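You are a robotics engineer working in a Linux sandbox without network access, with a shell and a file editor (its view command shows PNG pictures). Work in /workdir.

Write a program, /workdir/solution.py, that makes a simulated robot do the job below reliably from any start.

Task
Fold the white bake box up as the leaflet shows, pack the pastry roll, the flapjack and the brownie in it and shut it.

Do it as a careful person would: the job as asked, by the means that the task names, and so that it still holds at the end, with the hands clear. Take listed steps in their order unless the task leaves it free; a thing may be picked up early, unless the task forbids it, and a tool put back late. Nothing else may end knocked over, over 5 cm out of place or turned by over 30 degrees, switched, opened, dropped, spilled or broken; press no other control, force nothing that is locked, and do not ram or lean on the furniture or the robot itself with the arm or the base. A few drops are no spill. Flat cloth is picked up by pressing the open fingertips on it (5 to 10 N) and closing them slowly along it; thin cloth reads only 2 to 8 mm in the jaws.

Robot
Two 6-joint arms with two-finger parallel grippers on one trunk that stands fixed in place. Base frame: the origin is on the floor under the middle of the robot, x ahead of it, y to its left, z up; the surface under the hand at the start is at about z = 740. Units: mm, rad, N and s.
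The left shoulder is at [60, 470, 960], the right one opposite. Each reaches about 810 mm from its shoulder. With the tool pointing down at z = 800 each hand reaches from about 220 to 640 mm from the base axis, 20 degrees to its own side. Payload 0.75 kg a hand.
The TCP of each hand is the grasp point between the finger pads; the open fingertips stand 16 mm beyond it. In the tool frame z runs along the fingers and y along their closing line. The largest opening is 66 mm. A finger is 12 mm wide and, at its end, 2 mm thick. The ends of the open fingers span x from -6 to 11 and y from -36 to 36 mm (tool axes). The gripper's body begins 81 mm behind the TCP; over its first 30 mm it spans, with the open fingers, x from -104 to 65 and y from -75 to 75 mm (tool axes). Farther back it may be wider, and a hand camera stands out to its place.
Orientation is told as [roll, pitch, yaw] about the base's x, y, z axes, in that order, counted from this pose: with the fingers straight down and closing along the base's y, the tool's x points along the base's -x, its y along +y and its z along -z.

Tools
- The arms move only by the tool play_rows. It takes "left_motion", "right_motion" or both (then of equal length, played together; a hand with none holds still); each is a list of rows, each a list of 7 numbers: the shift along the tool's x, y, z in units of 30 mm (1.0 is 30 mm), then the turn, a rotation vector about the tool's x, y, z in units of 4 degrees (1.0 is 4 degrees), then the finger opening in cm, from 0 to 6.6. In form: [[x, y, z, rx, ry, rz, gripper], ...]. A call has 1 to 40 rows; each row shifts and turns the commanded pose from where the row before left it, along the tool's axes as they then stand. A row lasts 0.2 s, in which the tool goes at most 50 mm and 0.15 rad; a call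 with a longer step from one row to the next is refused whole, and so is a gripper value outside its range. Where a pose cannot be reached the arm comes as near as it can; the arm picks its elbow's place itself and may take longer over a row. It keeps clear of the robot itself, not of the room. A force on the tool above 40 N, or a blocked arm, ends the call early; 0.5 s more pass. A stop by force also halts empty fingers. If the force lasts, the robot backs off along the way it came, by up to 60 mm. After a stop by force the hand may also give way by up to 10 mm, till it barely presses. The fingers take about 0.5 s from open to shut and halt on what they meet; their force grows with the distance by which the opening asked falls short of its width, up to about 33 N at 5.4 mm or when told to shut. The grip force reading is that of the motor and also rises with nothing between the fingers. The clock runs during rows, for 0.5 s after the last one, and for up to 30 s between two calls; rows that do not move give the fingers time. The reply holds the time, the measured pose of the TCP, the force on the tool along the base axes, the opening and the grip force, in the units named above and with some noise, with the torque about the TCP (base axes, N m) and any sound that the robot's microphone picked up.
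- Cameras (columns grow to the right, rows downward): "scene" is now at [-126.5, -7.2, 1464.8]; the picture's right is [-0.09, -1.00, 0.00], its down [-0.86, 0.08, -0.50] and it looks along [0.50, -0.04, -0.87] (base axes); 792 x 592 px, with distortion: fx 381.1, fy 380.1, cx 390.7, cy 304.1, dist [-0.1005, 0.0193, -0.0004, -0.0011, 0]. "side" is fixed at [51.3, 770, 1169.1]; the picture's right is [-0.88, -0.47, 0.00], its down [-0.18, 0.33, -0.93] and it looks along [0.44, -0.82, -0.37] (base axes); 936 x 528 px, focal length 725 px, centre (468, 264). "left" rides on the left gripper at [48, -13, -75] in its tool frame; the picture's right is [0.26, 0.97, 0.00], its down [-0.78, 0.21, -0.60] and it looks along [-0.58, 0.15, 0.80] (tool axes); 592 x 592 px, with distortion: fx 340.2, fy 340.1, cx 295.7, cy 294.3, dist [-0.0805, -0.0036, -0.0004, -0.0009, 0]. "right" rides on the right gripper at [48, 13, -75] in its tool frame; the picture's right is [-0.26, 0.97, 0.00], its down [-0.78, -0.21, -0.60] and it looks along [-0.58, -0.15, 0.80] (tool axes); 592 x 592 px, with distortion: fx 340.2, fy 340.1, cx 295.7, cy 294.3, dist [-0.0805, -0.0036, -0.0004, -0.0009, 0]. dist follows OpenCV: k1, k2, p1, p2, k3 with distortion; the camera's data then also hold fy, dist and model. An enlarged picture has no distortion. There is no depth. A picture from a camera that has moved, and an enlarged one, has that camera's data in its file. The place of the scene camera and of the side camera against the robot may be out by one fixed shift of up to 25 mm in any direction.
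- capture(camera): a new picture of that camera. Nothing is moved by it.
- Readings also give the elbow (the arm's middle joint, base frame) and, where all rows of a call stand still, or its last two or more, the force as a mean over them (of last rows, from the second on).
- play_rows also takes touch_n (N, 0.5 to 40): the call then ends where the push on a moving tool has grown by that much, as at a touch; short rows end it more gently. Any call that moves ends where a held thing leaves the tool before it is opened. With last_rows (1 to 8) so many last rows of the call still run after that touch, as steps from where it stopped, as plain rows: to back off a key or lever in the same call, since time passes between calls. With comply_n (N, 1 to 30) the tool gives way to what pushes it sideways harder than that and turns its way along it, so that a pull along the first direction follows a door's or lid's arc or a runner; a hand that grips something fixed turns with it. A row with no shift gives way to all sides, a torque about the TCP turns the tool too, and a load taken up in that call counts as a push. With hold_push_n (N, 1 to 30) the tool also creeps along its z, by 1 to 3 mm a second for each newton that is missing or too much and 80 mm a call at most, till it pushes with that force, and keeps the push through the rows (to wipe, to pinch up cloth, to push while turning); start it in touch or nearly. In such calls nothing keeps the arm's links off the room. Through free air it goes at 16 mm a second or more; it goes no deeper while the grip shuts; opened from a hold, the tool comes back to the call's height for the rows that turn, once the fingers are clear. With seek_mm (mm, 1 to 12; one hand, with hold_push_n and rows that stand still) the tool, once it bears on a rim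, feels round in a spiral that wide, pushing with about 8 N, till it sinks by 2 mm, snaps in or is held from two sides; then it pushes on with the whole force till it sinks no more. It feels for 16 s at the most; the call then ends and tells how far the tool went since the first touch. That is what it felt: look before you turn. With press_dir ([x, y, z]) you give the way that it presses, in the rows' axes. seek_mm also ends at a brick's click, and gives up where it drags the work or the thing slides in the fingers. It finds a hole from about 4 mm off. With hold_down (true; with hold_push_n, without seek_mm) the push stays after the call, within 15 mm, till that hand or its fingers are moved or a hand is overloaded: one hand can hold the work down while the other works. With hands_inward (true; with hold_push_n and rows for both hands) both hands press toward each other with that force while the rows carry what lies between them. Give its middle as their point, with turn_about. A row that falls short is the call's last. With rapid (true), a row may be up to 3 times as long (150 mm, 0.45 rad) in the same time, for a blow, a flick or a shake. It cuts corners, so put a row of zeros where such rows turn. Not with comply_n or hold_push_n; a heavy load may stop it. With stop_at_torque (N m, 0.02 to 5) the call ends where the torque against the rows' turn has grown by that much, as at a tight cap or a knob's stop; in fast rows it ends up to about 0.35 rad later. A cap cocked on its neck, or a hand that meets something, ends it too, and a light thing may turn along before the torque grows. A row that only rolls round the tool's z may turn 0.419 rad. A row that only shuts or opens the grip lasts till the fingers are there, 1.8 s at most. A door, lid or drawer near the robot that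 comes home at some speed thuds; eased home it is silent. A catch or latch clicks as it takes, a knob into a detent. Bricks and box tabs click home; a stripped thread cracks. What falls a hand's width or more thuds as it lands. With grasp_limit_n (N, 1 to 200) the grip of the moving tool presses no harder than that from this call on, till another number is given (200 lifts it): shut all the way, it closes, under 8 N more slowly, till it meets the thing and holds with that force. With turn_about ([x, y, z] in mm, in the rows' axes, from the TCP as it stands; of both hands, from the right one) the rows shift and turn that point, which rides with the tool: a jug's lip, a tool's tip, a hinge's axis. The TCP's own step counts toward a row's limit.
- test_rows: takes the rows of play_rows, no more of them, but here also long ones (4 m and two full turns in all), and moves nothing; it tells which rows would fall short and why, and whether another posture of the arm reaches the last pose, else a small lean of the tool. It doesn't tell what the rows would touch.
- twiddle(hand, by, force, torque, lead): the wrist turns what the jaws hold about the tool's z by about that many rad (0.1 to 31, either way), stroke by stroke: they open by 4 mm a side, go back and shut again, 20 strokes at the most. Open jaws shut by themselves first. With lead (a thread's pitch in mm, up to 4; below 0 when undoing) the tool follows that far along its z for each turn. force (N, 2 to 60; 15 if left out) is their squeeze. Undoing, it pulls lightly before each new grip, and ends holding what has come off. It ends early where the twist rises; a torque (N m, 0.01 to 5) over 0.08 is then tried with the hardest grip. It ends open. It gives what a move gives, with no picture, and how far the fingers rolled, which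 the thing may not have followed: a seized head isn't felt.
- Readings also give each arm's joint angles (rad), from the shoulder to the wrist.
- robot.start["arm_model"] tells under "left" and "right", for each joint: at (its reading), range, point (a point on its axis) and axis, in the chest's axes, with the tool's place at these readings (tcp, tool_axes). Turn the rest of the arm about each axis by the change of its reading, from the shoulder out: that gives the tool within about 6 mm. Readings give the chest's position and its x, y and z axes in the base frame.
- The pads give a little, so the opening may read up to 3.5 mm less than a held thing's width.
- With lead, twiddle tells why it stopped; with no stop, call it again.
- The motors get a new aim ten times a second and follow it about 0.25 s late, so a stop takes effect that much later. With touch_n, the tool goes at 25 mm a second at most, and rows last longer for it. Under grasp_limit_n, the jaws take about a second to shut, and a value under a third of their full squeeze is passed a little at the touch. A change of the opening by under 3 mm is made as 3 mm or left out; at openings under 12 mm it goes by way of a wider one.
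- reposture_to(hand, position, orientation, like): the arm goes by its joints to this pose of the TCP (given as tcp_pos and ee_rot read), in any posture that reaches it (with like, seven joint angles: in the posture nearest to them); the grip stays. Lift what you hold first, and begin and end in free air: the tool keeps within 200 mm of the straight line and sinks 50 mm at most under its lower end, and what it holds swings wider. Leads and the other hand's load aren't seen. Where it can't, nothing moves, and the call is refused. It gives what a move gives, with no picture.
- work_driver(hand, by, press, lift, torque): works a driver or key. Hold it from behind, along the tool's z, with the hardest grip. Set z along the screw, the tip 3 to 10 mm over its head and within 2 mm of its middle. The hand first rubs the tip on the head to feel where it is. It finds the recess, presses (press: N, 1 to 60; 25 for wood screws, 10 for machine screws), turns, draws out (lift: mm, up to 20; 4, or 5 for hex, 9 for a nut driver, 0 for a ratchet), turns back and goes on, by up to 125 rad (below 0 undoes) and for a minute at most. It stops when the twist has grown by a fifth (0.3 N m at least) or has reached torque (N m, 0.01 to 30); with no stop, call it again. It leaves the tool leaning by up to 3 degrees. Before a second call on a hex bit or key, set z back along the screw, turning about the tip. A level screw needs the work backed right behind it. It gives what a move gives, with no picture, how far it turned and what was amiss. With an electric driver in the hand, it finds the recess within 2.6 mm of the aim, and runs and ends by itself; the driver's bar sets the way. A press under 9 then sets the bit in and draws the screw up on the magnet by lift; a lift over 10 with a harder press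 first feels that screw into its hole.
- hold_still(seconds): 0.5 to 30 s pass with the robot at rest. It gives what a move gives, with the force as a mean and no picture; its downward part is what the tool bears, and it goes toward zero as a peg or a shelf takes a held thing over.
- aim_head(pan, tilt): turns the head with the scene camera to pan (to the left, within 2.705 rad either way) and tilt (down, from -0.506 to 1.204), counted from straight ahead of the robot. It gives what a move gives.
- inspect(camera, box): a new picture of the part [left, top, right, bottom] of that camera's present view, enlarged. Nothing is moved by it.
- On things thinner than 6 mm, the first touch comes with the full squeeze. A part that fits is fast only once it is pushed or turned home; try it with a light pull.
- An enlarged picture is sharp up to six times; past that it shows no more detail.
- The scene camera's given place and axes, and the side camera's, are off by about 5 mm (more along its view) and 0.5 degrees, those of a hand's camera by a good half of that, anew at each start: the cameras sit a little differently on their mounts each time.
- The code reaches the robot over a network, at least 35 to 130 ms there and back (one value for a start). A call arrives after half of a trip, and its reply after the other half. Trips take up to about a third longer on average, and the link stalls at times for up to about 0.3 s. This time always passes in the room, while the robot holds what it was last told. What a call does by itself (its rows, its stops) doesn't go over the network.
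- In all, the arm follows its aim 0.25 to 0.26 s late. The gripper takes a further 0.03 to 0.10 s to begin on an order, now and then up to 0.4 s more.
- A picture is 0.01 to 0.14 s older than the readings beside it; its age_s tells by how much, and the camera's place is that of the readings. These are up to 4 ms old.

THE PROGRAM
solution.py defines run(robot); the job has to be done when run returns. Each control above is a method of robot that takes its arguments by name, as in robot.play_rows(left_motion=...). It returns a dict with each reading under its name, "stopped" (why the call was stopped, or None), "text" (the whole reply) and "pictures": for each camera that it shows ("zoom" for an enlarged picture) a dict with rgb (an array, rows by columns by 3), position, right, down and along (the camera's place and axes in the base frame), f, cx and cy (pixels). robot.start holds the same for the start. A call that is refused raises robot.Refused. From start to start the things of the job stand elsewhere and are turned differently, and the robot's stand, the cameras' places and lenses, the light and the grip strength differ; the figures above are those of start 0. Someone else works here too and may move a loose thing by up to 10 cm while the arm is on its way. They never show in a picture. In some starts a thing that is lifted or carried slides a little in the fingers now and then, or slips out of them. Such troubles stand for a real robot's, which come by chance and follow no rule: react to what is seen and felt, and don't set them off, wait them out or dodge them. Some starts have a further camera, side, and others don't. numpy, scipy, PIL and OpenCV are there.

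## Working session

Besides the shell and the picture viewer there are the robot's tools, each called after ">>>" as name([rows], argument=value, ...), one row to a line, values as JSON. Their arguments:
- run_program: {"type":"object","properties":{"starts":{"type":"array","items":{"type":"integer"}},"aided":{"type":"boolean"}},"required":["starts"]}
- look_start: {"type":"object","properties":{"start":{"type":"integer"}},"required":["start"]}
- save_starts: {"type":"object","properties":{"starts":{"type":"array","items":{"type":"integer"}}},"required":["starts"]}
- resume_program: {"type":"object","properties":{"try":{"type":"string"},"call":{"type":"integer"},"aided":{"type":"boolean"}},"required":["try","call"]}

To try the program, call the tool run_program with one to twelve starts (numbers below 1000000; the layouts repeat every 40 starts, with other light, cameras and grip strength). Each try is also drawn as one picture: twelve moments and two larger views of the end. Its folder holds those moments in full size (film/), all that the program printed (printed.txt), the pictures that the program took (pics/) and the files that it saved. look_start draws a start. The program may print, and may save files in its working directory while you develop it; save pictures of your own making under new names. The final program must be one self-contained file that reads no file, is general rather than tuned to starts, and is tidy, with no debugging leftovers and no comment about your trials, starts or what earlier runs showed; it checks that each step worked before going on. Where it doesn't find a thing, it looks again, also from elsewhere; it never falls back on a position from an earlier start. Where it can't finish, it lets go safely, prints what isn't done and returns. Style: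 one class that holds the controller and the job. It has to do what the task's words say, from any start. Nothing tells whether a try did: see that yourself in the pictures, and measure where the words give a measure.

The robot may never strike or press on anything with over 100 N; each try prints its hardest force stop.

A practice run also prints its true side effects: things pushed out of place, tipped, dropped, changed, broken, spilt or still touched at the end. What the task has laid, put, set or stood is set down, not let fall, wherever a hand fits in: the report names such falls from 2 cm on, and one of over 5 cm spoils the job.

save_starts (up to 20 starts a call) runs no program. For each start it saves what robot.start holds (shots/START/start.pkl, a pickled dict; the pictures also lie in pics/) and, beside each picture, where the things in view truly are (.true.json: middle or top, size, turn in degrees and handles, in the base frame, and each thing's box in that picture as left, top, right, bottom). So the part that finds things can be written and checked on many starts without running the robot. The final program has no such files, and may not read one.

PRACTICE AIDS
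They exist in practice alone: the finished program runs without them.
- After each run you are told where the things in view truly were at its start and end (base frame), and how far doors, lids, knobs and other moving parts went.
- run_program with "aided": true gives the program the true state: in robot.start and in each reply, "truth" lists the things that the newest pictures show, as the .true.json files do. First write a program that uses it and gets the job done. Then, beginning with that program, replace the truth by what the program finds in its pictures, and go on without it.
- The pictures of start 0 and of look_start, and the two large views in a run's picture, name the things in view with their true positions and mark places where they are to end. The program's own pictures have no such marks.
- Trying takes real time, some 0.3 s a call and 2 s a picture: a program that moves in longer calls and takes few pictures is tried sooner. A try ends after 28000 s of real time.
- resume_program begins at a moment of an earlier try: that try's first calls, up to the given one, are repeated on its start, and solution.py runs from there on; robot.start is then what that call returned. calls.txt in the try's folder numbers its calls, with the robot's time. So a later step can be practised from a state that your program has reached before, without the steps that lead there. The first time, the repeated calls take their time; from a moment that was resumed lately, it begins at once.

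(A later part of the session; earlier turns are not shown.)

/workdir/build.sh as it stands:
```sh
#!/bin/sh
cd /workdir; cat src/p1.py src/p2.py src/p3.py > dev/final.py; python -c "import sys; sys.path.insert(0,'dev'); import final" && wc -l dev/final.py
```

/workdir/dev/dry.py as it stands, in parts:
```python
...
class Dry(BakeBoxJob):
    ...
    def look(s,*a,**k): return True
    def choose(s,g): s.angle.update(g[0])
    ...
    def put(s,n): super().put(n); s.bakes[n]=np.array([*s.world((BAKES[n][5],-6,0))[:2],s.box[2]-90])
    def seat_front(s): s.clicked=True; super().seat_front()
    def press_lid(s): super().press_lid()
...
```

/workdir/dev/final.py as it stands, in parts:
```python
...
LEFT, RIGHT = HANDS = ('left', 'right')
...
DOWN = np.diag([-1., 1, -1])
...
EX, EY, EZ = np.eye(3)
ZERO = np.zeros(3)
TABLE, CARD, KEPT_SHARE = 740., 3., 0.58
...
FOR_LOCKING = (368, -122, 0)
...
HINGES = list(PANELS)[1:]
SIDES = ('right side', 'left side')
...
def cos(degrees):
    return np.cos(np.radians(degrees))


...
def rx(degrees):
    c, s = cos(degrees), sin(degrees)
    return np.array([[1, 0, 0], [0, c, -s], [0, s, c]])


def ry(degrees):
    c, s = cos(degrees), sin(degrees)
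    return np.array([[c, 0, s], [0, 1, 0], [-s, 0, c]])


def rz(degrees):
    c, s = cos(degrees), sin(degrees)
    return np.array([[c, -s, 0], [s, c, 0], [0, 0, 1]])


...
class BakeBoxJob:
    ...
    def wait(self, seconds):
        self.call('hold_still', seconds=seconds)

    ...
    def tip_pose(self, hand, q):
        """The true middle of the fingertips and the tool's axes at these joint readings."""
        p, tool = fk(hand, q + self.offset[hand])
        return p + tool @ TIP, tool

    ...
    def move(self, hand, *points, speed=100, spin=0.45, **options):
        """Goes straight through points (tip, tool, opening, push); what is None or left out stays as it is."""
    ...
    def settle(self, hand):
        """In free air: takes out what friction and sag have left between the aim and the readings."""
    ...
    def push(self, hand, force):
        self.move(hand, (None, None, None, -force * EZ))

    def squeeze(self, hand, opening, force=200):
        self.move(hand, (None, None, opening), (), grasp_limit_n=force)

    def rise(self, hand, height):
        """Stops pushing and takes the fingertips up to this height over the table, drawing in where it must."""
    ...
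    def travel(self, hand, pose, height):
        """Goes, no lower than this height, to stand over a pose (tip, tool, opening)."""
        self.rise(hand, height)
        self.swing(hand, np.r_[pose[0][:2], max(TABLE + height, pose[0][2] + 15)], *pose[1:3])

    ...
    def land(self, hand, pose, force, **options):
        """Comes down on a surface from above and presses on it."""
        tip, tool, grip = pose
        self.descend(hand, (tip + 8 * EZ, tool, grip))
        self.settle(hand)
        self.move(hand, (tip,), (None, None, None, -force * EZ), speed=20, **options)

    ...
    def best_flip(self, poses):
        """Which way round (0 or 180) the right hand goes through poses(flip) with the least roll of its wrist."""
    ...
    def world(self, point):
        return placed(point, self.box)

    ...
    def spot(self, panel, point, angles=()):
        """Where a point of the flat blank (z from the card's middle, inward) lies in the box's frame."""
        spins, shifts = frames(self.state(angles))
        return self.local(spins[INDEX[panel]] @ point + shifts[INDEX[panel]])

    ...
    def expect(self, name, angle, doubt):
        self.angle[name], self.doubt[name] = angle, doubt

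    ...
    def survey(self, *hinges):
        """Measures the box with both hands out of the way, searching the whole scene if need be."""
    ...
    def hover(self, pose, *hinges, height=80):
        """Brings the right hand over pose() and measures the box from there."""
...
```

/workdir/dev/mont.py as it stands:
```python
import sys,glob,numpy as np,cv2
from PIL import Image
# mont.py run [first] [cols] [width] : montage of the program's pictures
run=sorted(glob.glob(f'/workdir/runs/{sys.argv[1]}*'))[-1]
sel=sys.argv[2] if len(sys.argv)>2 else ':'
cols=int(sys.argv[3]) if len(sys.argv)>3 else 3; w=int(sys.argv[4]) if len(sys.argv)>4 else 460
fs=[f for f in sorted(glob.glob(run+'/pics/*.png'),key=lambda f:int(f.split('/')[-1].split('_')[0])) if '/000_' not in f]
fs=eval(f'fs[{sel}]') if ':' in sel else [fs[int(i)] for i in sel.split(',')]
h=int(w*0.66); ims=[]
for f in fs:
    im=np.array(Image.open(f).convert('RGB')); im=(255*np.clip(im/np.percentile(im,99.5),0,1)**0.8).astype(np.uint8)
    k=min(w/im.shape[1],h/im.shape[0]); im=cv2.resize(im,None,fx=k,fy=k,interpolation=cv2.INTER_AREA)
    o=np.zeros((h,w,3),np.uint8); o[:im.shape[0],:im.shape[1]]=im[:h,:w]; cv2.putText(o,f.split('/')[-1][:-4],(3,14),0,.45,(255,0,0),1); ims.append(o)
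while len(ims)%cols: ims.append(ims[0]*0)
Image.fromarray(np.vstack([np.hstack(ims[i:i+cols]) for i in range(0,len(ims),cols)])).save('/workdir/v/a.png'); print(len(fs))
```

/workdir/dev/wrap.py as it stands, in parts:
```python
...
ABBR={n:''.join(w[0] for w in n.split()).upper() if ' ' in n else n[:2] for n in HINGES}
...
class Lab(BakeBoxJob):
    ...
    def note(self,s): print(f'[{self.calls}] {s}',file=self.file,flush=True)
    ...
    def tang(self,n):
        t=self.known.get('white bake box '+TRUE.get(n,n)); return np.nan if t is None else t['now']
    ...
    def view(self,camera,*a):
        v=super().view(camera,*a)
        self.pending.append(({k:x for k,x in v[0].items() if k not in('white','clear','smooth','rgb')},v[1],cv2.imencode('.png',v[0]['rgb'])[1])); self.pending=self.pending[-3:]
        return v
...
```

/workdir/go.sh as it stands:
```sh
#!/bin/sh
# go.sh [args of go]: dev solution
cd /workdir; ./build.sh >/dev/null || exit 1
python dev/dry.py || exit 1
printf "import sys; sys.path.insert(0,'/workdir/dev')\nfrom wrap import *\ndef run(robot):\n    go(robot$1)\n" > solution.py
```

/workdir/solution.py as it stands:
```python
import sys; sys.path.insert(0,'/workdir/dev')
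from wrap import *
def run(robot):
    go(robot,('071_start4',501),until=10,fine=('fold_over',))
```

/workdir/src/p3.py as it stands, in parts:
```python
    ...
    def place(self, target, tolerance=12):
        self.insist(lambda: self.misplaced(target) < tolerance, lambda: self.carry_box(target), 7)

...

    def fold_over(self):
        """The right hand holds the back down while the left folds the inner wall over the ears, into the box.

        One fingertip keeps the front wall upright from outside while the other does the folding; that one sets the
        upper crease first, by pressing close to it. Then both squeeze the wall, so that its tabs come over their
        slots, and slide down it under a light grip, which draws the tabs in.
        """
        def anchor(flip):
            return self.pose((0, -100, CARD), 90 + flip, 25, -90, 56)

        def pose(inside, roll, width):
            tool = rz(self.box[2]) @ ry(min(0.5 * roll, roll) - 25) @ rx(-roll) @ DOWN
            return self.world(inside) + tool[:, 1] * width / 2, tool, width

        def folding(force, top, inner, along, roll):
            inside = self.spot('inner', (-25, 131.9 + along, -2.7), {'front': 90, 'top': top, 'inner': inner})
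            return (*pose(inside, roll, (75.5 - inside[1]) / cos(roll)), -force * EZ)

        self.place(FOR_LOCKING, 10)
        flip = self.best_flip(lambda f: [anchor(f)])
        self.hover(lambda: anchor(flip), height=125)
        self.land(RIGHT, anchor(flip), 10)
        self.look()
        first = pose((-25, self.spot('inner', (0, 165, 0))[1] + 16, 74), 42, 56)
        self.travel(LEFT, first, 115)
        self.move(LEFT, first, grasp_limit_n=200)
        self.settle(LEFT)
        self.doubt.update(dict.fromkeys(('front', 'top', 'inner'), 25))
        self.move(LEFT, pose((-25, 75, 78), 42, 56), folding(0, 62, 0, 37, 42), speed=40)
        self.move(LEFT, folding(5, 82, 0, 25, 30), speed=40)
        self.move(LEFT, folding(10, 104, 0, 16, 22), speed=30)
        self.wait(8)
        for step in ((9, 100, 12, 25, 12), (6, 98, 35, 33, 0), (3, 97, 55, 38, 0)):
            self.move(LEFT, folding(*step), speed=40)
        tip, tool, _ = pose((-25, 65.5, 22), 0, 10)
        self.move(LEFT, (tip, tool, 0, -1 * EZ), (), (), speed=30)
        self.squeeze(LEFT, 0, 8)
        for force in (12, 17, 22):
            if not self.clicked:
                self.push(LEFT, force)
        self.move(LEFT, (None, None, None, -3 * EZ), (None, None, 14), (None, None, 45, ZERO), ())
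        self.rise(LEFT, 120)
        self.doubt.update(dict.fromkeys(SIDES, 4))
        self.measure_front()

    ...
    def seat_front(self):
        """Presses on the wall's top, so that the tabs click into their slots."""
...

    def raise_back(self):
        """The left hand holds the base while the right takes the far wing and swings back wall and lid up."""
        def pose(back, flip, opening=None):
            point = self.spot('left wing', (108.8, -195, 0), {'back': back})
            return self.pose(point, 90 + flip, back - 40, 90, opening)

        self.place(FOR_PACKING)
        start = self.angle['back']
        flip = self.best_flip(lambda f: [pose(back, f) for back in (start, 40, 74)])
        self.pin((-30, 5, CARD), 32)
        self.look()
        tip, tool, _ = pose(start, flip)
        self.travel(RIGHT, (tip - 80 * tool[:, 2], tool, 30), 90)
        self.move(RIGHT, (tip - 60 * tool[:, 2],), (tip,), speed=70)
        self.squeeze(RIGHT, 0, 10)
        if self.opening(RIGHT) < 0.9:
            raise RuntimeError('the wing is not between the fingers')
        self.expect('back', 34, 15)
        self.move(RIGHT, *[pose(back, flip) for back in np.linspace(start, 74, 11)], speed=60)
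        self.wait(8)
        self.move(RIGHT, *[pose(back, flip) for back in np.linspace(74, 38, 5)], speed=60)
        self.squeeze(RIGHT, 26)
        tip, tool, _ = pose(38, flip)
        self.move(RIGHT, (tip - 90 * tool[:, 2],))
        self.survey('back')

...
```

View /workdir/start0/pics/000_side.png

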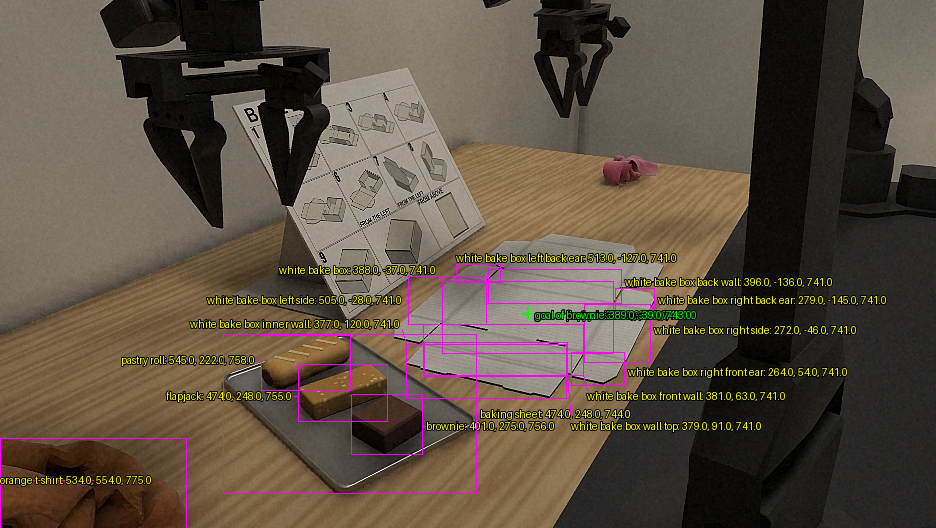

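View /workdir/runs/072_start4/film/10_1075s.png

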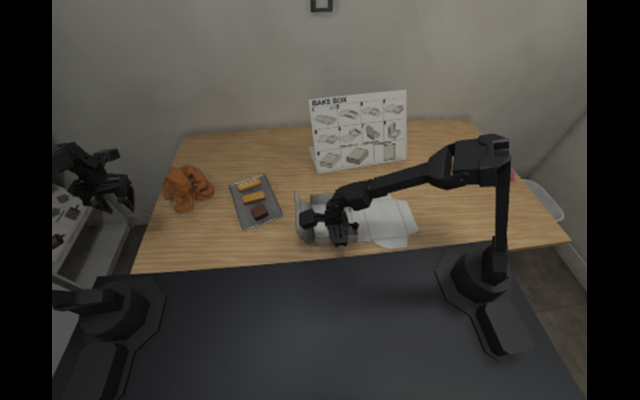

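```bash
cd /workdir; cat > /tmp/e.py <<'EOF'
import sys; sys.path.insert(0,'dev'); from sub import sub
s=open('src/p3.py').read()
a=s.index('    def fold_over(self):'); b=s.index('    def raise_back(self):')
new='''    def fold_over(self):
        """The right hand holds the back down while the left folds the inner wall over the ears, into the box.

        One fingertip keeps the front wall nearly upright from outside while the other does the folding; that one sets
        the upper crease first, by pressing close to it. Then both hold the wall shut, with its tabs over their slots.
        """
        def anchor(flip):
            return self.pose((0, -100, CARD), 90 + flip, 25, -90, 56)

        def pose(inside, roll, width):
            tool = rz(self.box[2]) @ ry(0.5 * roll - 25) @ rx(-roll) @ DOWN
            return self.world(inside) + tool[:, 1] * width / 2, tool, width

        def folding(force, top, inner, along, roll, gap=0):
            inside = self.spot('inner', (-38, 131.9 + along, -2.7), {'front': 90, 'top': top, 'inner': inner})
            return (*pose(inside, roll, (75.5 + gap - inside[1]) / cos(roll)), -force * EZ)

        self.place(FOR_LOCKING, 10)
        flip = self.best_flip(lambda f: [anchor(f)])
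        self.hover(lambda: anchor(flip), height=125)
        self.land(RIGHT, anchor(flip), 10)
        self.look()
        first = pose((-38, self.spot('inner', (0, 165, 0))[1] + 16, 74), 42, 56)
        self.travel(LEFT, first, 115)
        self.move(LEFT, first, grasp_limit_n=200)
        self.settle(LEFT)
        self.doubt.update(dict.fromkeys(('front', 'top', 'inner'), 25))
        self.move(LEFT, pose((-38, 75, 78), 42, 58), folding(0, 62, 0, 37, 42, 4), speed=40)
        self.move(LEFT, folding(5, 82, 0, 25, 30, 3), speed=40)
        self.move(LEFT, folding(10, 104, 0, 16, 22, 1), speed=30)
        self.wait(8)
        for step in ((9, 100, 12, 25, 12), (6, 98, 35, 33, 0), (3, 97, 55, 38, 0)):
            self.move(LEFT, folding(*step), speed=40)
        tip, tool, _ = pose((-38, 65.5, 17), 0, 10)
        self.move(LEFT, (tip, tool, 0, -3 * EZ), (), (), speed=30)
        self.squeeze(LEFT, 0, 9)

    def lock_front(self):
        """Folds the front wall over and, while the left hand holds it shut, presses its top till the tabs click."""
        def ridge(flip, y=68, z=54):
            return self.pose((66, y, z), 55 + flip, 28, -35, 0)

        if self.doubt['inner'] > 5:
            self.measure_front()
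        self.fold_over()
        self.rise(RIGHT, 80)
        flip = min((0, 180), key=lambda f: np.linalg.norm(ridge(f)[1] - self.tip_pose(RIGHT, self.goal[RIGHT])[1]))
        self.move(RIGHT, ridge(flip, -50, 80), ridge(flip, 68, 75), grasp_limit_n=200)
        self.land(RIGHT, ridge(flip), 8)
        for force in (14, 20, 25, 30):
            if force < 15 or not self.clicked:
                self.push(RIGHT, force)
        self.move(LEFT, (None, None, 16, ZERO), (None, None, 45), ())
        self.push(RIGHT, 17)
        self.rise(RIGHT, 75)
        self.move(RIGHT, ridge(flip, -50, 80))
        self.rise(LEFT, 120)
        self.doubt.update(dict.fromkeys(SIDES, 4))
        if not self.clicked:
            return self.measure_front()
        for name in HINGES:
            if name in ('front', 'top', 'inner') or self.angle[name] > 50:
                self.expect(name, 90, 1.5)
        self.survey()

    def measure_front(self):
        self.choose([dict(front=90, top=82, inner=98)] + [
            dict(front=front, top=top, inner=inner) for front in (50, 58, 66, 74)
            for top, inner in ((25, 0), (40, 5), (55, 10), (60, 25), (60, 45), (60, 65))])
        self.survey()

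'''
open('src/p3.py','w').write(s[:a]+new+s[b:])
s=open('dev/dry.py').read()
s=s.replace("def seat_front(s): s.clicked=True; super().seat_front()","def fold_over(s): s.clicked=True; super().fold_over()")
open('dev/dry.py','w').write(s)
EOF
python /tmp/e.py; ./go.sh ",('071_start4',501),until=10"; ./lg 071_start2 890 1110 v | grep -v 'swing<\|park\|rise<\|put\|bakes\|spread' | cut -c1-170
```

```text
dry (388, -37, 4) 525 calls
dry (444, -196, -156) 555 calls
[891] ~bend: fl90 | r -0,-263,16 lag 0,3,0 w2 g26
[892] ~squeeze<bend: fl58 | r -0,-263,16 lag 0,2,0 w42 g0
[896] look fl r .93/.93/.93: fl57
[896] = end: to90 fl57 LS89 LBE90 LW93 RS89 RBE89 RW90
[896] === 14 raise the back wall t=1973
[896] * try (raise_back)
[896] * try (place)
[901] look r .92/.92:
[902] ~descend<carry_box: | r -92,-0,31 lag -0,3,3 w22 g0
[903] ~squeeze<carry_box: | r -92,-0,31 lag -0,1,0 w2 g15
[904] ~carry_box: | r -94,-76,31 lag -0,4,0 w2 g15
[905] ~squeeze<carry_box: | r -92,-0,31 lag 1,3,-0 w22 g0
[910] look .97/.96:
[914] ~descend<land: | l -30,5,11 lag -0,1,2 w0 g19
[918] ~land<pin: | l -30,5,3 lag 2,0,2 w0 g20
[919] look .96/.96:
[922] ~raise_back: | r 86,-195,23 lag 3,-3,2 w30 g0
[923] ~squeeze<raise_back: LW91 | r 86,-195,23 lag 2,-2,-1 w2 g12
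[924] ~raise_back: ba71 li4 | r 86,-86,124 lag 1,-3,-1 w2 g12
[926] ~raise_back: ba35 li6 LW89 | r 86,-156,93 lag 2,-0,0 w2 g12
[927] ~squeeze<raise_back: ba31 li-0 | r 86,-156,93 lag 2,-0,0 w26 g0
[928] ~raise_back: | r 86,-159,183 lag -0,1,-3 w26 g0
[937] look ba .93/.92/.92: ba31 LW89
[937] = end: ba31 fl57 LBE90 LW89 RS89 RBE89 RW90
[937] === 15 pack the pastry roll t=2106
[938] * try (pack)
[962] look .93/.93:
[963] = end: ba31 fl57 LBE90 LW89 RS89 RBE89 RW90
[963] === 16 pack the flapjack t=2174
[964] * try (pack)
[989] look .93/.93:
[990] = end: ba31 fl57 LBE90 LW89 RS89 RBE89 RW90
[990] === 17 pack the brownie t=2244
[991] * try (pack)
[1024] look .85/.85:
[1025] = end: ba31 fl57 LBE90 LW89 RS89 RBE89 RW90
[1025] === 18 shut the lid t=2337
[1025] * try (shut)
[1029] ~shut_lid: | l 0,77,40 lag 2,1,-1 w40 g0
[1034] ~shut_lid: | r 0,-234,72 lag 3,-1,0 w0 g21
[1038] ~shut_lid: li25 | r 0,-33,146 lag 1,-3,1 w0 g20
[1039] ~shut_lid: ba90 li36 | r -0,-20,132 lag 3,-0,4 w0 g20
[1040] ~shut_lid: li47 | r -0,-9,115 lag 5,1,5 w0 g20
[1041] ~shut_lid: | r -0,-39,88 lag 2,1,3 w0 g21
[1042] ~shut_lid: | r -0,-64,70 lag 2,1,2 w62 g1
[1043] ~shut_lid: | r 0,-56,62 lag 3,-4,2 w63 g2
[1047] ~shut_lid: li57 | r -0,-53,60 lag 3,-3,-1 w63 g2
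[1051] ~shut_lid: | l 0,75,124 lag 1,1,1 w40 g0
[1055] ~shut_lid: ba88 fl115 | l -0,54,98 lag -0,1,-1 w40 g0
[1056] ~shut_lid: fl112 | l 0,57,87 lag -1,1,-1 w40 g0
[1057] ~shut_lid: ba90 li60 fl117 | r -0,-51,57 lag 1,4,3 w62 g0
[1058] ~shut_lid: fl114 | l -0,60,75 lag 0,2,-2 w40 g0
[1059] ~shut_lid: fl111 | r -0,-50,55 lag 3,4,7 w62 g0
[1060] ~shut_lid: li62 fl113 | l 0,61,66 lag 2,2,-1 w40 g0
[1061] ~shut_lid: li64 | r 0,-48,53 lag 4,5,9 w62 g0
[1062] ~shut_lid: | l 0,62,63 lag 2,2,-4 w40 g0
[1063] ~shut_lid: li66 fl111 | r -0,-47,50 lag 5,4,12 w62 g0
[1064] ~shut_lid: fl106 | l 0,67,63 lag 2,5,-8 w40 g1
[1065] ~shut_lid: | r 0,-46,48 lag 7,5,17 w62 g0
[1066] ~shut_lid: fl52 | l -0,127,113 lag 0,1,1 w40 g0
[1067] ~shut_lid: li63 | r -0,-52,58 lag 4,3,6 w62 g1
[1068] ~shut_lid: ba58 li40 | r -0,-112,118 lag 0,2,1 w62 g0
[1078] look li .81/.80/.80: ba50 li37 fl52
[1078] * try (shut)
[1082] ~shut_lid: | l -0,77,40 lag -0,2,-3 w40 g0
[1088] ~shut_lid: | r 0,-135,161 lag -1,7,-1 w0 g20
[1092] ~shut_lid: li52 | r -0,-16,136 lag 1,3,2 w0 g20
[1093] ~shut_lid: ba79 | r 0,-19,132 lag 1,3,3 w0 g20
[1094] ~shut_lid: ba84 li58 | r 0,-9,115 lag 1,2,3 w0 g20
[1095] ~shut_lid: li61 | r 0,-39,88 lag 1,0,3 w0 g20
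[1096] ~shut_lid: li57 | r 0,-64,70 lag 2,-0,2 w62 g0
[1097] ~shut_lid: ba90 li48 | r -0,-56,62 lag 4,-5,1 w62 g2
[1101] ~shut_lid: li60 | r -0,-53,60 lag 0,-4,-3 w63 g2
[1105] ~shut_lid: li56 | l 0,75,127 lag 1,2,-1 w40 g0
[1109] ~shut_lid: fl116 | l 0,54,98 lag 1,1,-1 w40 g0
[1110] ~shut_lid: fl112 | l -0,57,87 lag 2,2,-1 w40 g0
```

>>> resume_program(try="071_start4", call=501, aided=true)

```text
start 4: the program ran to its end; ended at 1311 s after 45 calls; force stops 0; side effects: none; picture: runs/074_start4/film.png
truly, at the start (base frame, mm): white bake box middle [480.0, -137.0, 741.0], turned -173.0 degrees; pastry roll middle [571.0, 193.0, 758.0], turned -68.0 degrees; white bake box inside top [480.0, -139.0, 743.0], turned -173.0 degrees; flapjack middle [500.0, 169.0, 755.0], turned -77.0 degrees; brownie middle [426.0, 145.0, 756.0], turned -64.0 degrees; white bake box right side middle [364.0, -151.0, 741.0], turned to 0.0 degrees (shut 90.0, open 0.0); white bake box right back ear middle [376.0, -250.0, 741.0], turned to 0.0 degrees (shut 90.0, open 0.0); white bake box back wall middle [492.0, -236.0, 741.0], turned to -0.0 degrees (shut 90.0, open 0.0); white bake box right front ear middle [352.0, -52.0, 741.0], turned to -0.0 degrees (shut 90.0, open 0.0); white bake box right lid wing middle [398.0, -346.0, 741.0], turned to 0.0 degrees (shut 90.0, open 0.0); white bake box front wall middle [468.0, -38.0, 741.0], turned to -0.0 degrees (shut 90.0, open 0.0); white bake box wall top middle [465.0, -9.0, 741.0], turned to -0.0 degrees (shut 90.0, open 0.0); white bake box lid middle [503.0, -330.0, 741.0], turned to 0.0 degrees (shut 90.0, open 0.0); white bake box inner wall middle [462.0, 19.0, 741.0], turned to -0.0 degrees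 (shut 90.0, open 0.0); baking sheet middle [500.0, 169.0, 744.0], turned -72.0 degrees; white bake box left side middle [597.0, -123.0, 741.0], turned to 0.0 degrees (shut 90.0, open 0.0)
truly, at the end (base frame, mm): white bake box middle [366.0, -113.0, 741.0], turned 179.0 degrees; pastry roll middle [571.0, 193.0, 758.0], turned -68.0 degrees; white bake box inside top [366.0, -114.0, 743.0], turned 179.0 degrees; flapjack middle [500.0, 169.0, 755.0], turned -77.0 degrees; brownie middle [426.0, 145.0, 756.0], turned -64.0 degrees; white bake box lid flap middle [362.0, -397.0, 742.0], turned to -0.0 degrees (shut 90.0, open 0.0); orange t-shirt middle [584.0, 454.0, 775.0], its own corners (two of the hem, then the upper outer ends) [[644.0, 478.0, 741.0], [593.0, 431.0, 741.0], [478.0, 465.0, 741.0], [560.0, 493.0, 741.0]], the middle of its top edge [568.0, 475.0, 817.0], 17% lying open; white bake box right lid wing middle [257.0, -308.0, 742.0], turned to 0.2 degrees (shut 90.0, open 0.0); white bake box lid middle [363.0, -307.0, 742.0], turned to 0.0 degrees (shut 90.0, open 0.0); white bake box left lid wing middle [469.0, -312.0, 742.0], turned to 0.5 degrees (shut 90.0, open 0.0); white bake box back wall middle [364.0, -212.0, 741.0], turned to 0.0 degrees (shut 90.0, open 0.0); white bake box right back ear middle [302.0, -182.0, 767.0], turned to 89.6 degrees (shut 90.0, open 0.0); baking sheet middle [500.0, 169.0, 744.0], turned -72.0 degrees; white bake box left back ear middle [428.0, -185.0, 767.0], turned to 89.5 degrees (shut 90.0, open 0.0); lens cloth middle [537.0, -876.0, 756.0], its own corners [[509.0, -802.0, 741.0], [517.0, -883.0, 741.0], [601.0, -992.0, 741.0], [479.0, -902.0, 741.0]], 24% lying open
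truly, parts that move: white bake box right side turns from 90 (shut) to 0 (open) degrees: 0 at the start, 0 to 89.3 on the way, 89.3 at the end; white bake box right back ear turns from 90 (shut) to 0 (open) degrees: 0 at the start, 0 to 89.7 on the way, 89.6 at the end; white bake box back wall turns from 90 (shut) to 0 (open) degrees: -0 at the start, -0.2 to 1.6 on the way, 0 at the end; white bake box right front ear turns from 90 (shut) to 0 (open) degrees: -0 at the start, -0 to 90 on the way, 89.6 at the end; white bake box right lid wing turns from 90 (shut) to 0 (open) degrees: 0 at the start, 0 to 0.2 on the way, 0.2 at the end; white bake box front wall turns from 90 (shut) to 0 (open) degrees: -0 at the start, -0 to 90.5 on the way, 89.4 at the end; white bake box wall top turns from 90 (shut) to 0 (open) degrees: -0 at the start, -0 to 90.1 on the way, 90.1 at the end; white bake box lid turns from 90 (shut) to 0 (open) degrees: 0 at the start, 0 to 0.5 on the way, 0 at the end
ended at step 11 call 546 time 1311.2
```

```bash
cd /workdir; ./lg 074_start4 0 9999 v | grep -v 'swing<\|park' | cut -c1-170; for s in 39 3 25 34; do echo "--- $s"; a=$(grep '=== 18' runs/071_start$s/log.txt | head -1 | sed 's/\[\([0-9]*\)\].*/\1/');  ./lg 071_start$s $((a-1)) $((a+60)) v | grep -v 'swing<\|park\|rise<' | grep 'end:\| r \|look\|STOP' | cut -c1-120; done
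```

```text
[501] === 10 lock the front wall t=1196
[501] * try (lock_front)
[505] look r 1/1: fr(49) in64(48)
[506] ~descend<land: | r 0,-100,11 lag 0,-0,-3 w56 g0
[509] ~land<fold_over: | r 0,-100,3 lag 1,1,1 w56 g1
[510] look .99/.99: to(62) in(51)
[513] ~fold_over: | l -37,111,55 lag -1,-2,2 w56 g0
[517] ~fold_over: fr80 LFE88 RFE88 | l -37,58,56 lag 2,2,-1 w59 g0
[518] ~fold_over: in70 | l -36,61,50 lag 0,4,-8 w41 g1
[519] ~fold_over: fr89 to65 in102 RS88 RFE90 | l -37,64,45 lag -6,8,-21 w28 g3
[521] ~fold_over: to64 in96 | l -37,59,41 lag -7,10,-27 w34 g1
[522] ~fold_over: in93 | l -38,58,31 lag -4,6,-16 w34 g0
[523] ~fold_over: in97 | l -38,61,20 lag -4,3,-9 w29 g1
[524] ~fold_over: TILT1 to68 in112 | l -38,70,17 lag -2,0,-7 w8 g32
[525] ~squeeze<fold_over: TILT2 ba2 LFE90 | l -38,70,17 lag -2,0,-6 w9 g11
[526] ~rise: TILT1 LS88 | r -0,-100,80 lag 4,2,4 w56 g0
[527] ~: TILT1 | r 66,68,75 lag 2,-1,6 w0 g26
[528] ~descend<land: TILT1 | r 66,68,62 lag 3,-1,6 w0 g26
[532] ~land: TILT3 to70 in110 | r 66,68,54 lag 2,1,1 w0 g25
[533] <> heard: click, click
[533] ~push: TILT3 to80 in100 | r 66,68,54 lag 2,0,1 w0 g26
[534] ~: to86 in93 ba-0 | l -38,70,17 lag 0,3,-2 w45 g0
[535] ~push: to90 in89 | r 66,68,54 lag 1,-0,-1 w0 g26
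[536] ~rise: RS89 | r 66,68,75 lag 3,-1,4 w0 g26
[537] ~: | r 66,-50,80 lag 5,0,3 w0 g26
[538] ~rise: | l -38,70,120 lag 1,-2,3 w45 g0
[546] look .95/.93: fr(89) to(90) in(90) LS(89) LFE(90) RS(90) RFE(90)
[546] = end: LBE90 RBE90
--- 39
[823] look .83/.83:
[824] = end: ba32 fl57 LBE89 LW90 RS89 RBE89 RW90
[832] ~shut_lid: | r 0,-232,75 lag 2,-1,-1 w0 g22
[836] ~shut_lid: li24 | r -0,-33,146 lag 2,-1,-1 w0 g22
[837] ~shut_lid: ba90 li36 | r 0,-20,132 lag 3,1,2 w0 g22
[838] ~shut_lid: li47 | r -0,-9,115 lag 2,1,2 w0 g22
[839] ~shut_lid: | r -0,-39,88 lag 1,4,3 w0 g22
[840] ~shut_lid: to88 in91 | r -0,-64,70 lag 2,2,2 w62 g0
[841] ~shut_lid: | r -0,-56,62 lag 3,-2,1 w63 g1
[845] ~shut_lid: li56 | r 0,-53,60 lag 2,-2,0 w62 g0
[855] ~shut_lid: li59 | r -0,-51,57 lag -1,3,2 w62 g0
[857] ~shut_lid: | r 0,-50,55 lag 2,4,6 w62 g0
[859] ~shut_lid: li64 fl108 | r 0,-48,53 lag 2,4,9 w62 g0
[861] ~shut_lid: li66 | r 0,-47,50 lag 3,3,12 w62 g0
[863] ~shut_lid: | r -0,-46,48 lag 4,4,17 w62 g0
[865] ~shut_lid: | r -0,-52,58 lag 3,4,6 w62 g1
[866] ~shut_lid: ba58 li40 | r 0,-112,118 lag -1,3,-1 w62 g0
[876] look li .86/.86/.85: ba50 li37 fl51
[884] ~shut_lid: | r -0,-134,162 lag -1,5,-0 w0 g24
--- 3
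[865] look .87/.86:
[866] = end: ba32 fl57 LW90 RS89 RBE89 RW95
[876] ~shut_lid: | r -0,-233,73 lag 1,-0,3 w0 g25
[880] ~shut_lid: li25 | r -0,-33,146 lag 3,-1,2 w0 g25
[881] ~shut_lid: ba90 li37 | r 0,-20,132 lag 3,2,3 w0 g26
[882] ~shut_lid: li49 | r -0,-9,115 lag 3,3,3 w0 g26
[883] ~shut_lid: | r 0,-39,88 lag 3,4,4 w0 g25
[884] ~shut_lid: | r -0,-64,70 lag 3,3,2 w62 g1
[885] ~shut_lid: | r 0,-56,62 lag 3,-3,1 w63 g2
[889] ~shut_lid: li55 | r 0,-53,60 lag 3,-2,2 w62 g1
[899] ~shut_lid: fl116 | r 0,-51,57 lag 2,4,4 w62 g0
[901] ~shut_lid: li64 | r 0,-50,55 lag 2,3,5 w62 g0
[903] ~shut_lid: li69 fl118 | r -0,-48,53 lag 3,3,5 w62 g0
[905] ~shut_lid: li74 fl121 | r -0,-47,50 lag 3,4,6 w62 g0
[907] ~shut_lid: li78 fl115 | r -0,-46,48 lag 3,4,6 w62 g0
[909] ~shut_lid: ba86 li81 fl93 | r -0,-52,58 lag 2,4,3 w62 g0
[910] ~shut_lid: | r -0,-112,118 lag 1,4,3 w62 g0
[920] look li .96/.97/.97: ba86 li(81) fl(88) RW88(95)
[924] look r .99/.98: fl93(88) RW88(95)
[925] ~descend<press_lid: | r 0,50,79 lag -2,5,1 w50 g0
--- 25
[895] look .89/.90:
[896] = end: ba33 fl54 LBE90 LW89 RS89 RBE89 RW92
[906] ~shut_lid: | r 0,-231,77 lag -2,-1,-0 w0 g22
[909] ~shut_lid: ba90 li25 | r 0,-33,146 lag -0,-0,0 w0 g22
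[910] ~shut_lid: li36 | r 0,-20,132 lag 0,1,2 w0 g22
[911] ~shut_lid: li48 | r 0,-9,115 lag -1,2,1 w0 g22
[912] ~shut_lid: | r 0,-39,88 lag 0,2,2 w0 g22
[913] ~shut_lid: | r -0,-64,70 lag 1,0,1 w62 g0
[914] ~shut_lid: | r 0,-56,62 lag 0,-2,-0 w62 g1
[918] ~shut_lid: li54 | r -0,-53,60 lag 2,-1,3 w61 g0
[928] ~shut_lid: | r 0,-51,57 lag -0,-0,2 w61 g0
[930] ~shut_lid: li66 fl112 | r -0,-50,55 lag 0,1,3 w61 g0
[932] ~shut_lid: li70 | r -0,-48,53 lag 0,0,4 w61 g0
[934] ~shut_lid: li76 | r -0,-47,50 lag 1,0,4 w61 g0
[936] ~shut_lid: ba88 li83 fl96 | r 0,-46,48 lag 1,-1,4 w62 g0
[938] ~shut_lid: | r 0,-52,58 lag -0,2,1 w62 g0
[939] ~shut_lid: | r 0,-112,118 lag -1,0,1 w62 g0
[949] look li .97/.98/.98: ba87 li(84) fl(87) RW88(92)
[953] look r .94/.95: fl92(87) RW88(92)
[954] ~descend<press_lid: | r -0,50,79 lag -0,4,1 w50 g0
--- 34
[893] look .89/.89:
[894] = end: ba31 fl57 LW91 RS89 RBE89 RW92
[904] ~shut_lid: | r 0,-233,73 lag 2,-2,-3 w0 g23
[908] ~shut_lid: ba90 li23 | r 0,-33,146 lag -0,-1,-1 w0 g22
[909] ~shut_lid: li34 | r 0,-20,132 lag -0,-0,-0 w0 g23
[910] ~shut_lid: li46 | r -0,-9,115 lag 1,0,1 w0 g23
[911] ~shut_lid: | r -0,-39,88 lag -1,1,0 w0 g22
[912] ~shut_lid: | r 0,-64,70 lag -1,2,1 w63 g0
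[913] ~shut_lid: li49 | r 0,-56,62 lag -1,0,-0 w63 g1
[917] ~shut_lid: li52 | r -0,-53,60 lag 2,-2,2 w62 g0
[925] ~shut_lid: li65 | r 0,-51,57 lag 2,-1,1 w62 g0
[927] ~shut_lid: li71 | r 0,-50,55 lag 2,-1,1 w62 g0
[929] ~shut_lid: ba87 li77 | r -0,-48,53 lag 2,-1,2 w62 g0
[931] ~shut_lid: li82 | r 0,-47,50 lag 2,-2,2 w62 g0
[933] ~shut_lid: li84 | r -0,-46,48 lag 3,-1,4 w62 g0
[935] ~shut_lid: | r -0,-52,58 lag 0,1,-0 w62 g0
[936] ~shut_lid: | r -0,-112,118 lag 1,1,-1 w62 g0
[946] look li .96/.97/.97: ba87 li(84) fl(88) RW88(92)
[950] look r .98/.98: fl92(88) RW88(92)
[951] ~descend<press_lid: | r -0,50,79 lag -1,0,-1 w50 g0
[952] ~press_lid: li93 fl87 | r -0,50,54 lag -1,1,-1 w50 g0
```

```bash
cd /workdir; cat > dev/exp.py <<'EOF'
from wrap import *
class X(Lab):
    n=0
    def move(self,hand,*p,**o):
        super().move(hand,*p,**o)
        if sys._getframe(1).f_code.co_name=='shut_lid' and hand==RIGHT:
            self.n+=1
            if self.n in (4,5,8,9,10,12):
                self.view('scene',self.world((0,-20,60)),130)
                self.note('ALL '+' '.join(f'{ABBR[n]}{self.tang(n):.1f}' for n in HINGES))
                if self.n in (9,12): self.view(LEFT); self.view(RIGHT)
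            if self.n==13: raise KeyError('stop')
EOF
printf "import sys; sys.path.insert(0,'/workdir/dev')\nfrom exp import *\ndef run(robot):\n    go(robot,('071_start2',1025),cls=X)\n" > solution.py
```

```text
(no output)
```

>>> resume_program(try="071_start2", call=1025, aided=true)

```text
start 2: the program ran to its end; ended at 2411 s after 48 calls; force stops 0; side effects: bake box roll is still touched; bake box lid is still touched; bake box flap is still touched; picture: runs/075_start2/film.png
truly, at the start (base frame, mm): white bake box middle [417.0, -145.0, 741.0], turned -175.0 degrees; pastry roll middle [467.0, 250.0, 758.0], turned 52.0 degrees; white bake box inside top [417.0, -147.0, 743.0], turned -175.0 degrees; flapjack middle [523.0, 200.0, 755.0], turned 43.0 degrees; brownie middle [581.0, 147.0, 756.0], turned 56.0 degrees; white bake box right side middle [300.0, -155.0, 741.0], turned to 0.0 degrees (shut 90.0, open 0.0); white bake box right front ear middle [291.0, -56.0, 741.0], turned to -0.0 degrees (shut 90.0, open 0.0); white bake box right back ear middle [309.0, -254.0, 741.0], turned to 0.0 degrees (shut 90.0, open 0.0); white bake box front wall middle [408.0, -45.0, 741.0], turned to -0.0 degrees (shut 90.0, open 0.0); white bake box wall top middle [405.0, -17.0, 741.0], turned to -0.0 degrees (shut 90.0, open 0.0); white bake box back wall middle [426.0, -244.0, 741.0], turned to -0.0 degrees (shut 90.0, open 0.0); white bake box inner wall middle [403.0, 12.0, 741.0], turned to -0.0 degrees (shut 90.0, open 0.0); white bake box left side middle [533.0, -134.0, 741.0], turned to 0.0 degrees (shut 90.0, open 0.0); white bake box right lid wing middle [328.0, -351.0, 741.0], turned to 0.0 degrees (shut 90.0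, open 0.0); white bake box left front ear middle [524.0, -35.0, 741.0], turned to -0.0 degrees (shut 90.0, open 0.0); white bake box lid middle [434.0, -338.0, 741.0], turned to 0.0 degrees (shut 90.0, open 0.0)
truly, at the end (base frame, mm): white bake box middle [359.0, -125.0, 741.0], turned -160.0 degrees; pastry roll middle [307.0, -153.0, 757.0], turned -67.0 degrees; white bake box inside top [360.0, -127.0, 743.0], turned -160.0 degrees; flapjack middle [411.0, -113.0, 754.0], turned -72.0 degrees; brownie middle [361.0, -130.0, 755.0], turned 20.0 degrees; white bake box wall top middle [335.0, -58.0, 793.0], turned to 89.6 degrees (shut 90.0, open 0.0); white bake box lid flap middle [340.0, -72.0, 826.0], turned to 104.1 degrees (shut 90.0, open 0.0); white bake box inner wall middle [337.0, -62.0, 767.0], turned to 89.6 degrees (shut 90.0, open 0.0); white bake box front wall middle [334.0, -55.0, 767.0], turned to 89.4 degrees (shut 90.0, open 0.0); white bake box lid middle [363.0, -135.0, 820.0], turned to 66.2 degrees (shut 90.0, open 0.0); white bake box back wall middle [384.0, -195.0, 767.0], turned to 90.5 degrees (shut 90.0, open 0.0); white bake box right front ear middle [276.0, -79.0, 767.0], turned to 89.6 degrees (shut 90.0, open 0.0); white bake box left front ear middle [394.0, -37.0, 767.0], turned to 89.6 degrees (shut 90.0, open 0.0); white bake box left back ear middle [442.0, -171.0, 767.0], turned to 90.1 degrees (shut 90.0, open 0.0); white bake box right back ear middle [323.0, -213.0, 767.0], turned to 90.1 degrees (shut 90.0, open 0.0); white bake box left lid wing middle [441.0, -96.0, 803.0], turned to 88.6 degrees (shut 90.0, open 0.0)
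truly, parts that move: white bake box right side turns from 90 (shut) to 0 (open) degrees: 0 at the start, 0 to 141.1 on the way, 89.2 at the end; white bake box right front ear turns from 90 (shut) to 0 (open) degrees: -0 at the start, -10.1 to 143.2 on the way, 89.6 at the end; white bake box right back ear turns from 90 (shut) to 0 (open) degrees: 0 at the start, -10.3 to 152.6 on the way, 90.1 at the end; white bake box front wall turns from 90 (shut) to 0 (open) degrees: -0 at the start, -1.3 to 92.6 on the way, 89.4 at the end; white bake box wall top turns from 90 (shut) to 0 (open) degrees: -0 at the start, -0.5 to 97.3 on the way, 89.6 at the end; white bake box back wall turns from 90 (shut) to 0 (open) degrees: -0 at the start, -0.6 to 90.5 on the way, 90.5 at the end; white bake box inner wall turns from 90 (shut) to 0 (open) degrees: -0 at the start, -1 to 109 on the way, 89.6 at the end; white bake box left side turns from 90 (shut) to 0 (open) degrees: 0 at the start, 0 to 144.1 on the way, 89.2 at the end
Traceback (most recent call last):
  File "/workdir/dev/wrap.py", line 130, in go
    try: j.work()
         ~~~~~~^^
  File "/workdir/dev/final.py", line 1626, in work
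    steps[0][1]()
    ~~~~~~~~~~~^^
  File "/workdir/dev/wrap.py", line 122, in g
    self.step=k; self.mark(); self.note(f"=== {k} {name} t={self.last['time']:.0f}"); f(); self.say('= end',every=True); self.step=k+1; self.mark()
                                                                                      ~^^
  File "/workdir/dev/final.py", line 1597, in shut
    self.insist(lambda: raised() < 2.5, act, 6)
    ~~~~~~~~~~~^^^^^^^^^^^^^^^^^^^^^^^^^^^^^^^^
  File "/workdir/dev/wrap.py", line 118, in insist
    return super().insist(done,logged,tries)
           ~~~~~~~~~~~~~~^^^^^^^^^^^^^^^^^^^
  File "/workdir/dev/final.py", line 1058, in insist
    act()
    ~~~^^
  File "/workdir/dev/wrap.py", line 116, in logged
    try: act()
         ~~~^^
  File "/workdir/dev/final.py", line 1593, in act
    self.shut_lid()
    ~~~~~~~~~~~~~^^
  File "/workdir/dev/final.py", line 1565, in shut_lid
    self.move(RIGHT, backing(pressed), speed=30)
    ~~~~~~~~~^^^^^^^^^^^^^^^^^^^^^^^^^^^^^^^^^^^
  File "/workdir/dev/exp.py", line 12, in move
    if self.n==13: raise KeyError('stop')
                   ^^^^^^^^^^^^^^^^^^^^^^
KeyError: 'stop'
ended at step 18 call 1073 time 2410.8
```

```bash
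cd /workdir; grep ALL runs/075_start2/log.txt; python dev/mont.py 075_start2 -10: 4 400
```

```text
[1042] ALL fr89.4 to89.9 in89.3 ba90.5 li44.5 fl57.0 LSnan LFE89.6 LBEnan LW88.6 RS89.2 RFE89.6 RBEnan RW90.4
[1044] ALL fr89.4 to89.9 in89.3 ba90.5 li44.1 fl56.7 LSnan LFE89.6 LBE90.0 LW88.6 RSnan RFE89.6 RBEnan RW90.4
[1051] ALL fr89.4 to89.6 in89.6 ba90.5 li56.0 fl56.6 LSnan LFE89.6 LBE90.1 LW88.6 RSnan RFE89.6 RBE90.1 RWnan
[1059] ALL fr89.4 to89.6 in89.6 ba85.9 li66.2 fl106.8 LSnan LFE89.6 LBE90.1 LW88.6 RSnan RFE89.6 RBE90.1 RWnan
[1064] ALL fr89.4 to89.6 in89.6 ba89.6 li64.5 fl109.7 LSnan LFE89.6 LBE90.1 LW88.6 RSnan RFE89.6 RBE90.1 RWnan
[1069] ALL fr89.4 to89.6 in89.6 ba90.5 li66.6 fl106.6 LSnan LFE89.6 LBE90.1 LW88.6 RSnan RFE89.6 RBE90.1 RWnan
10
```

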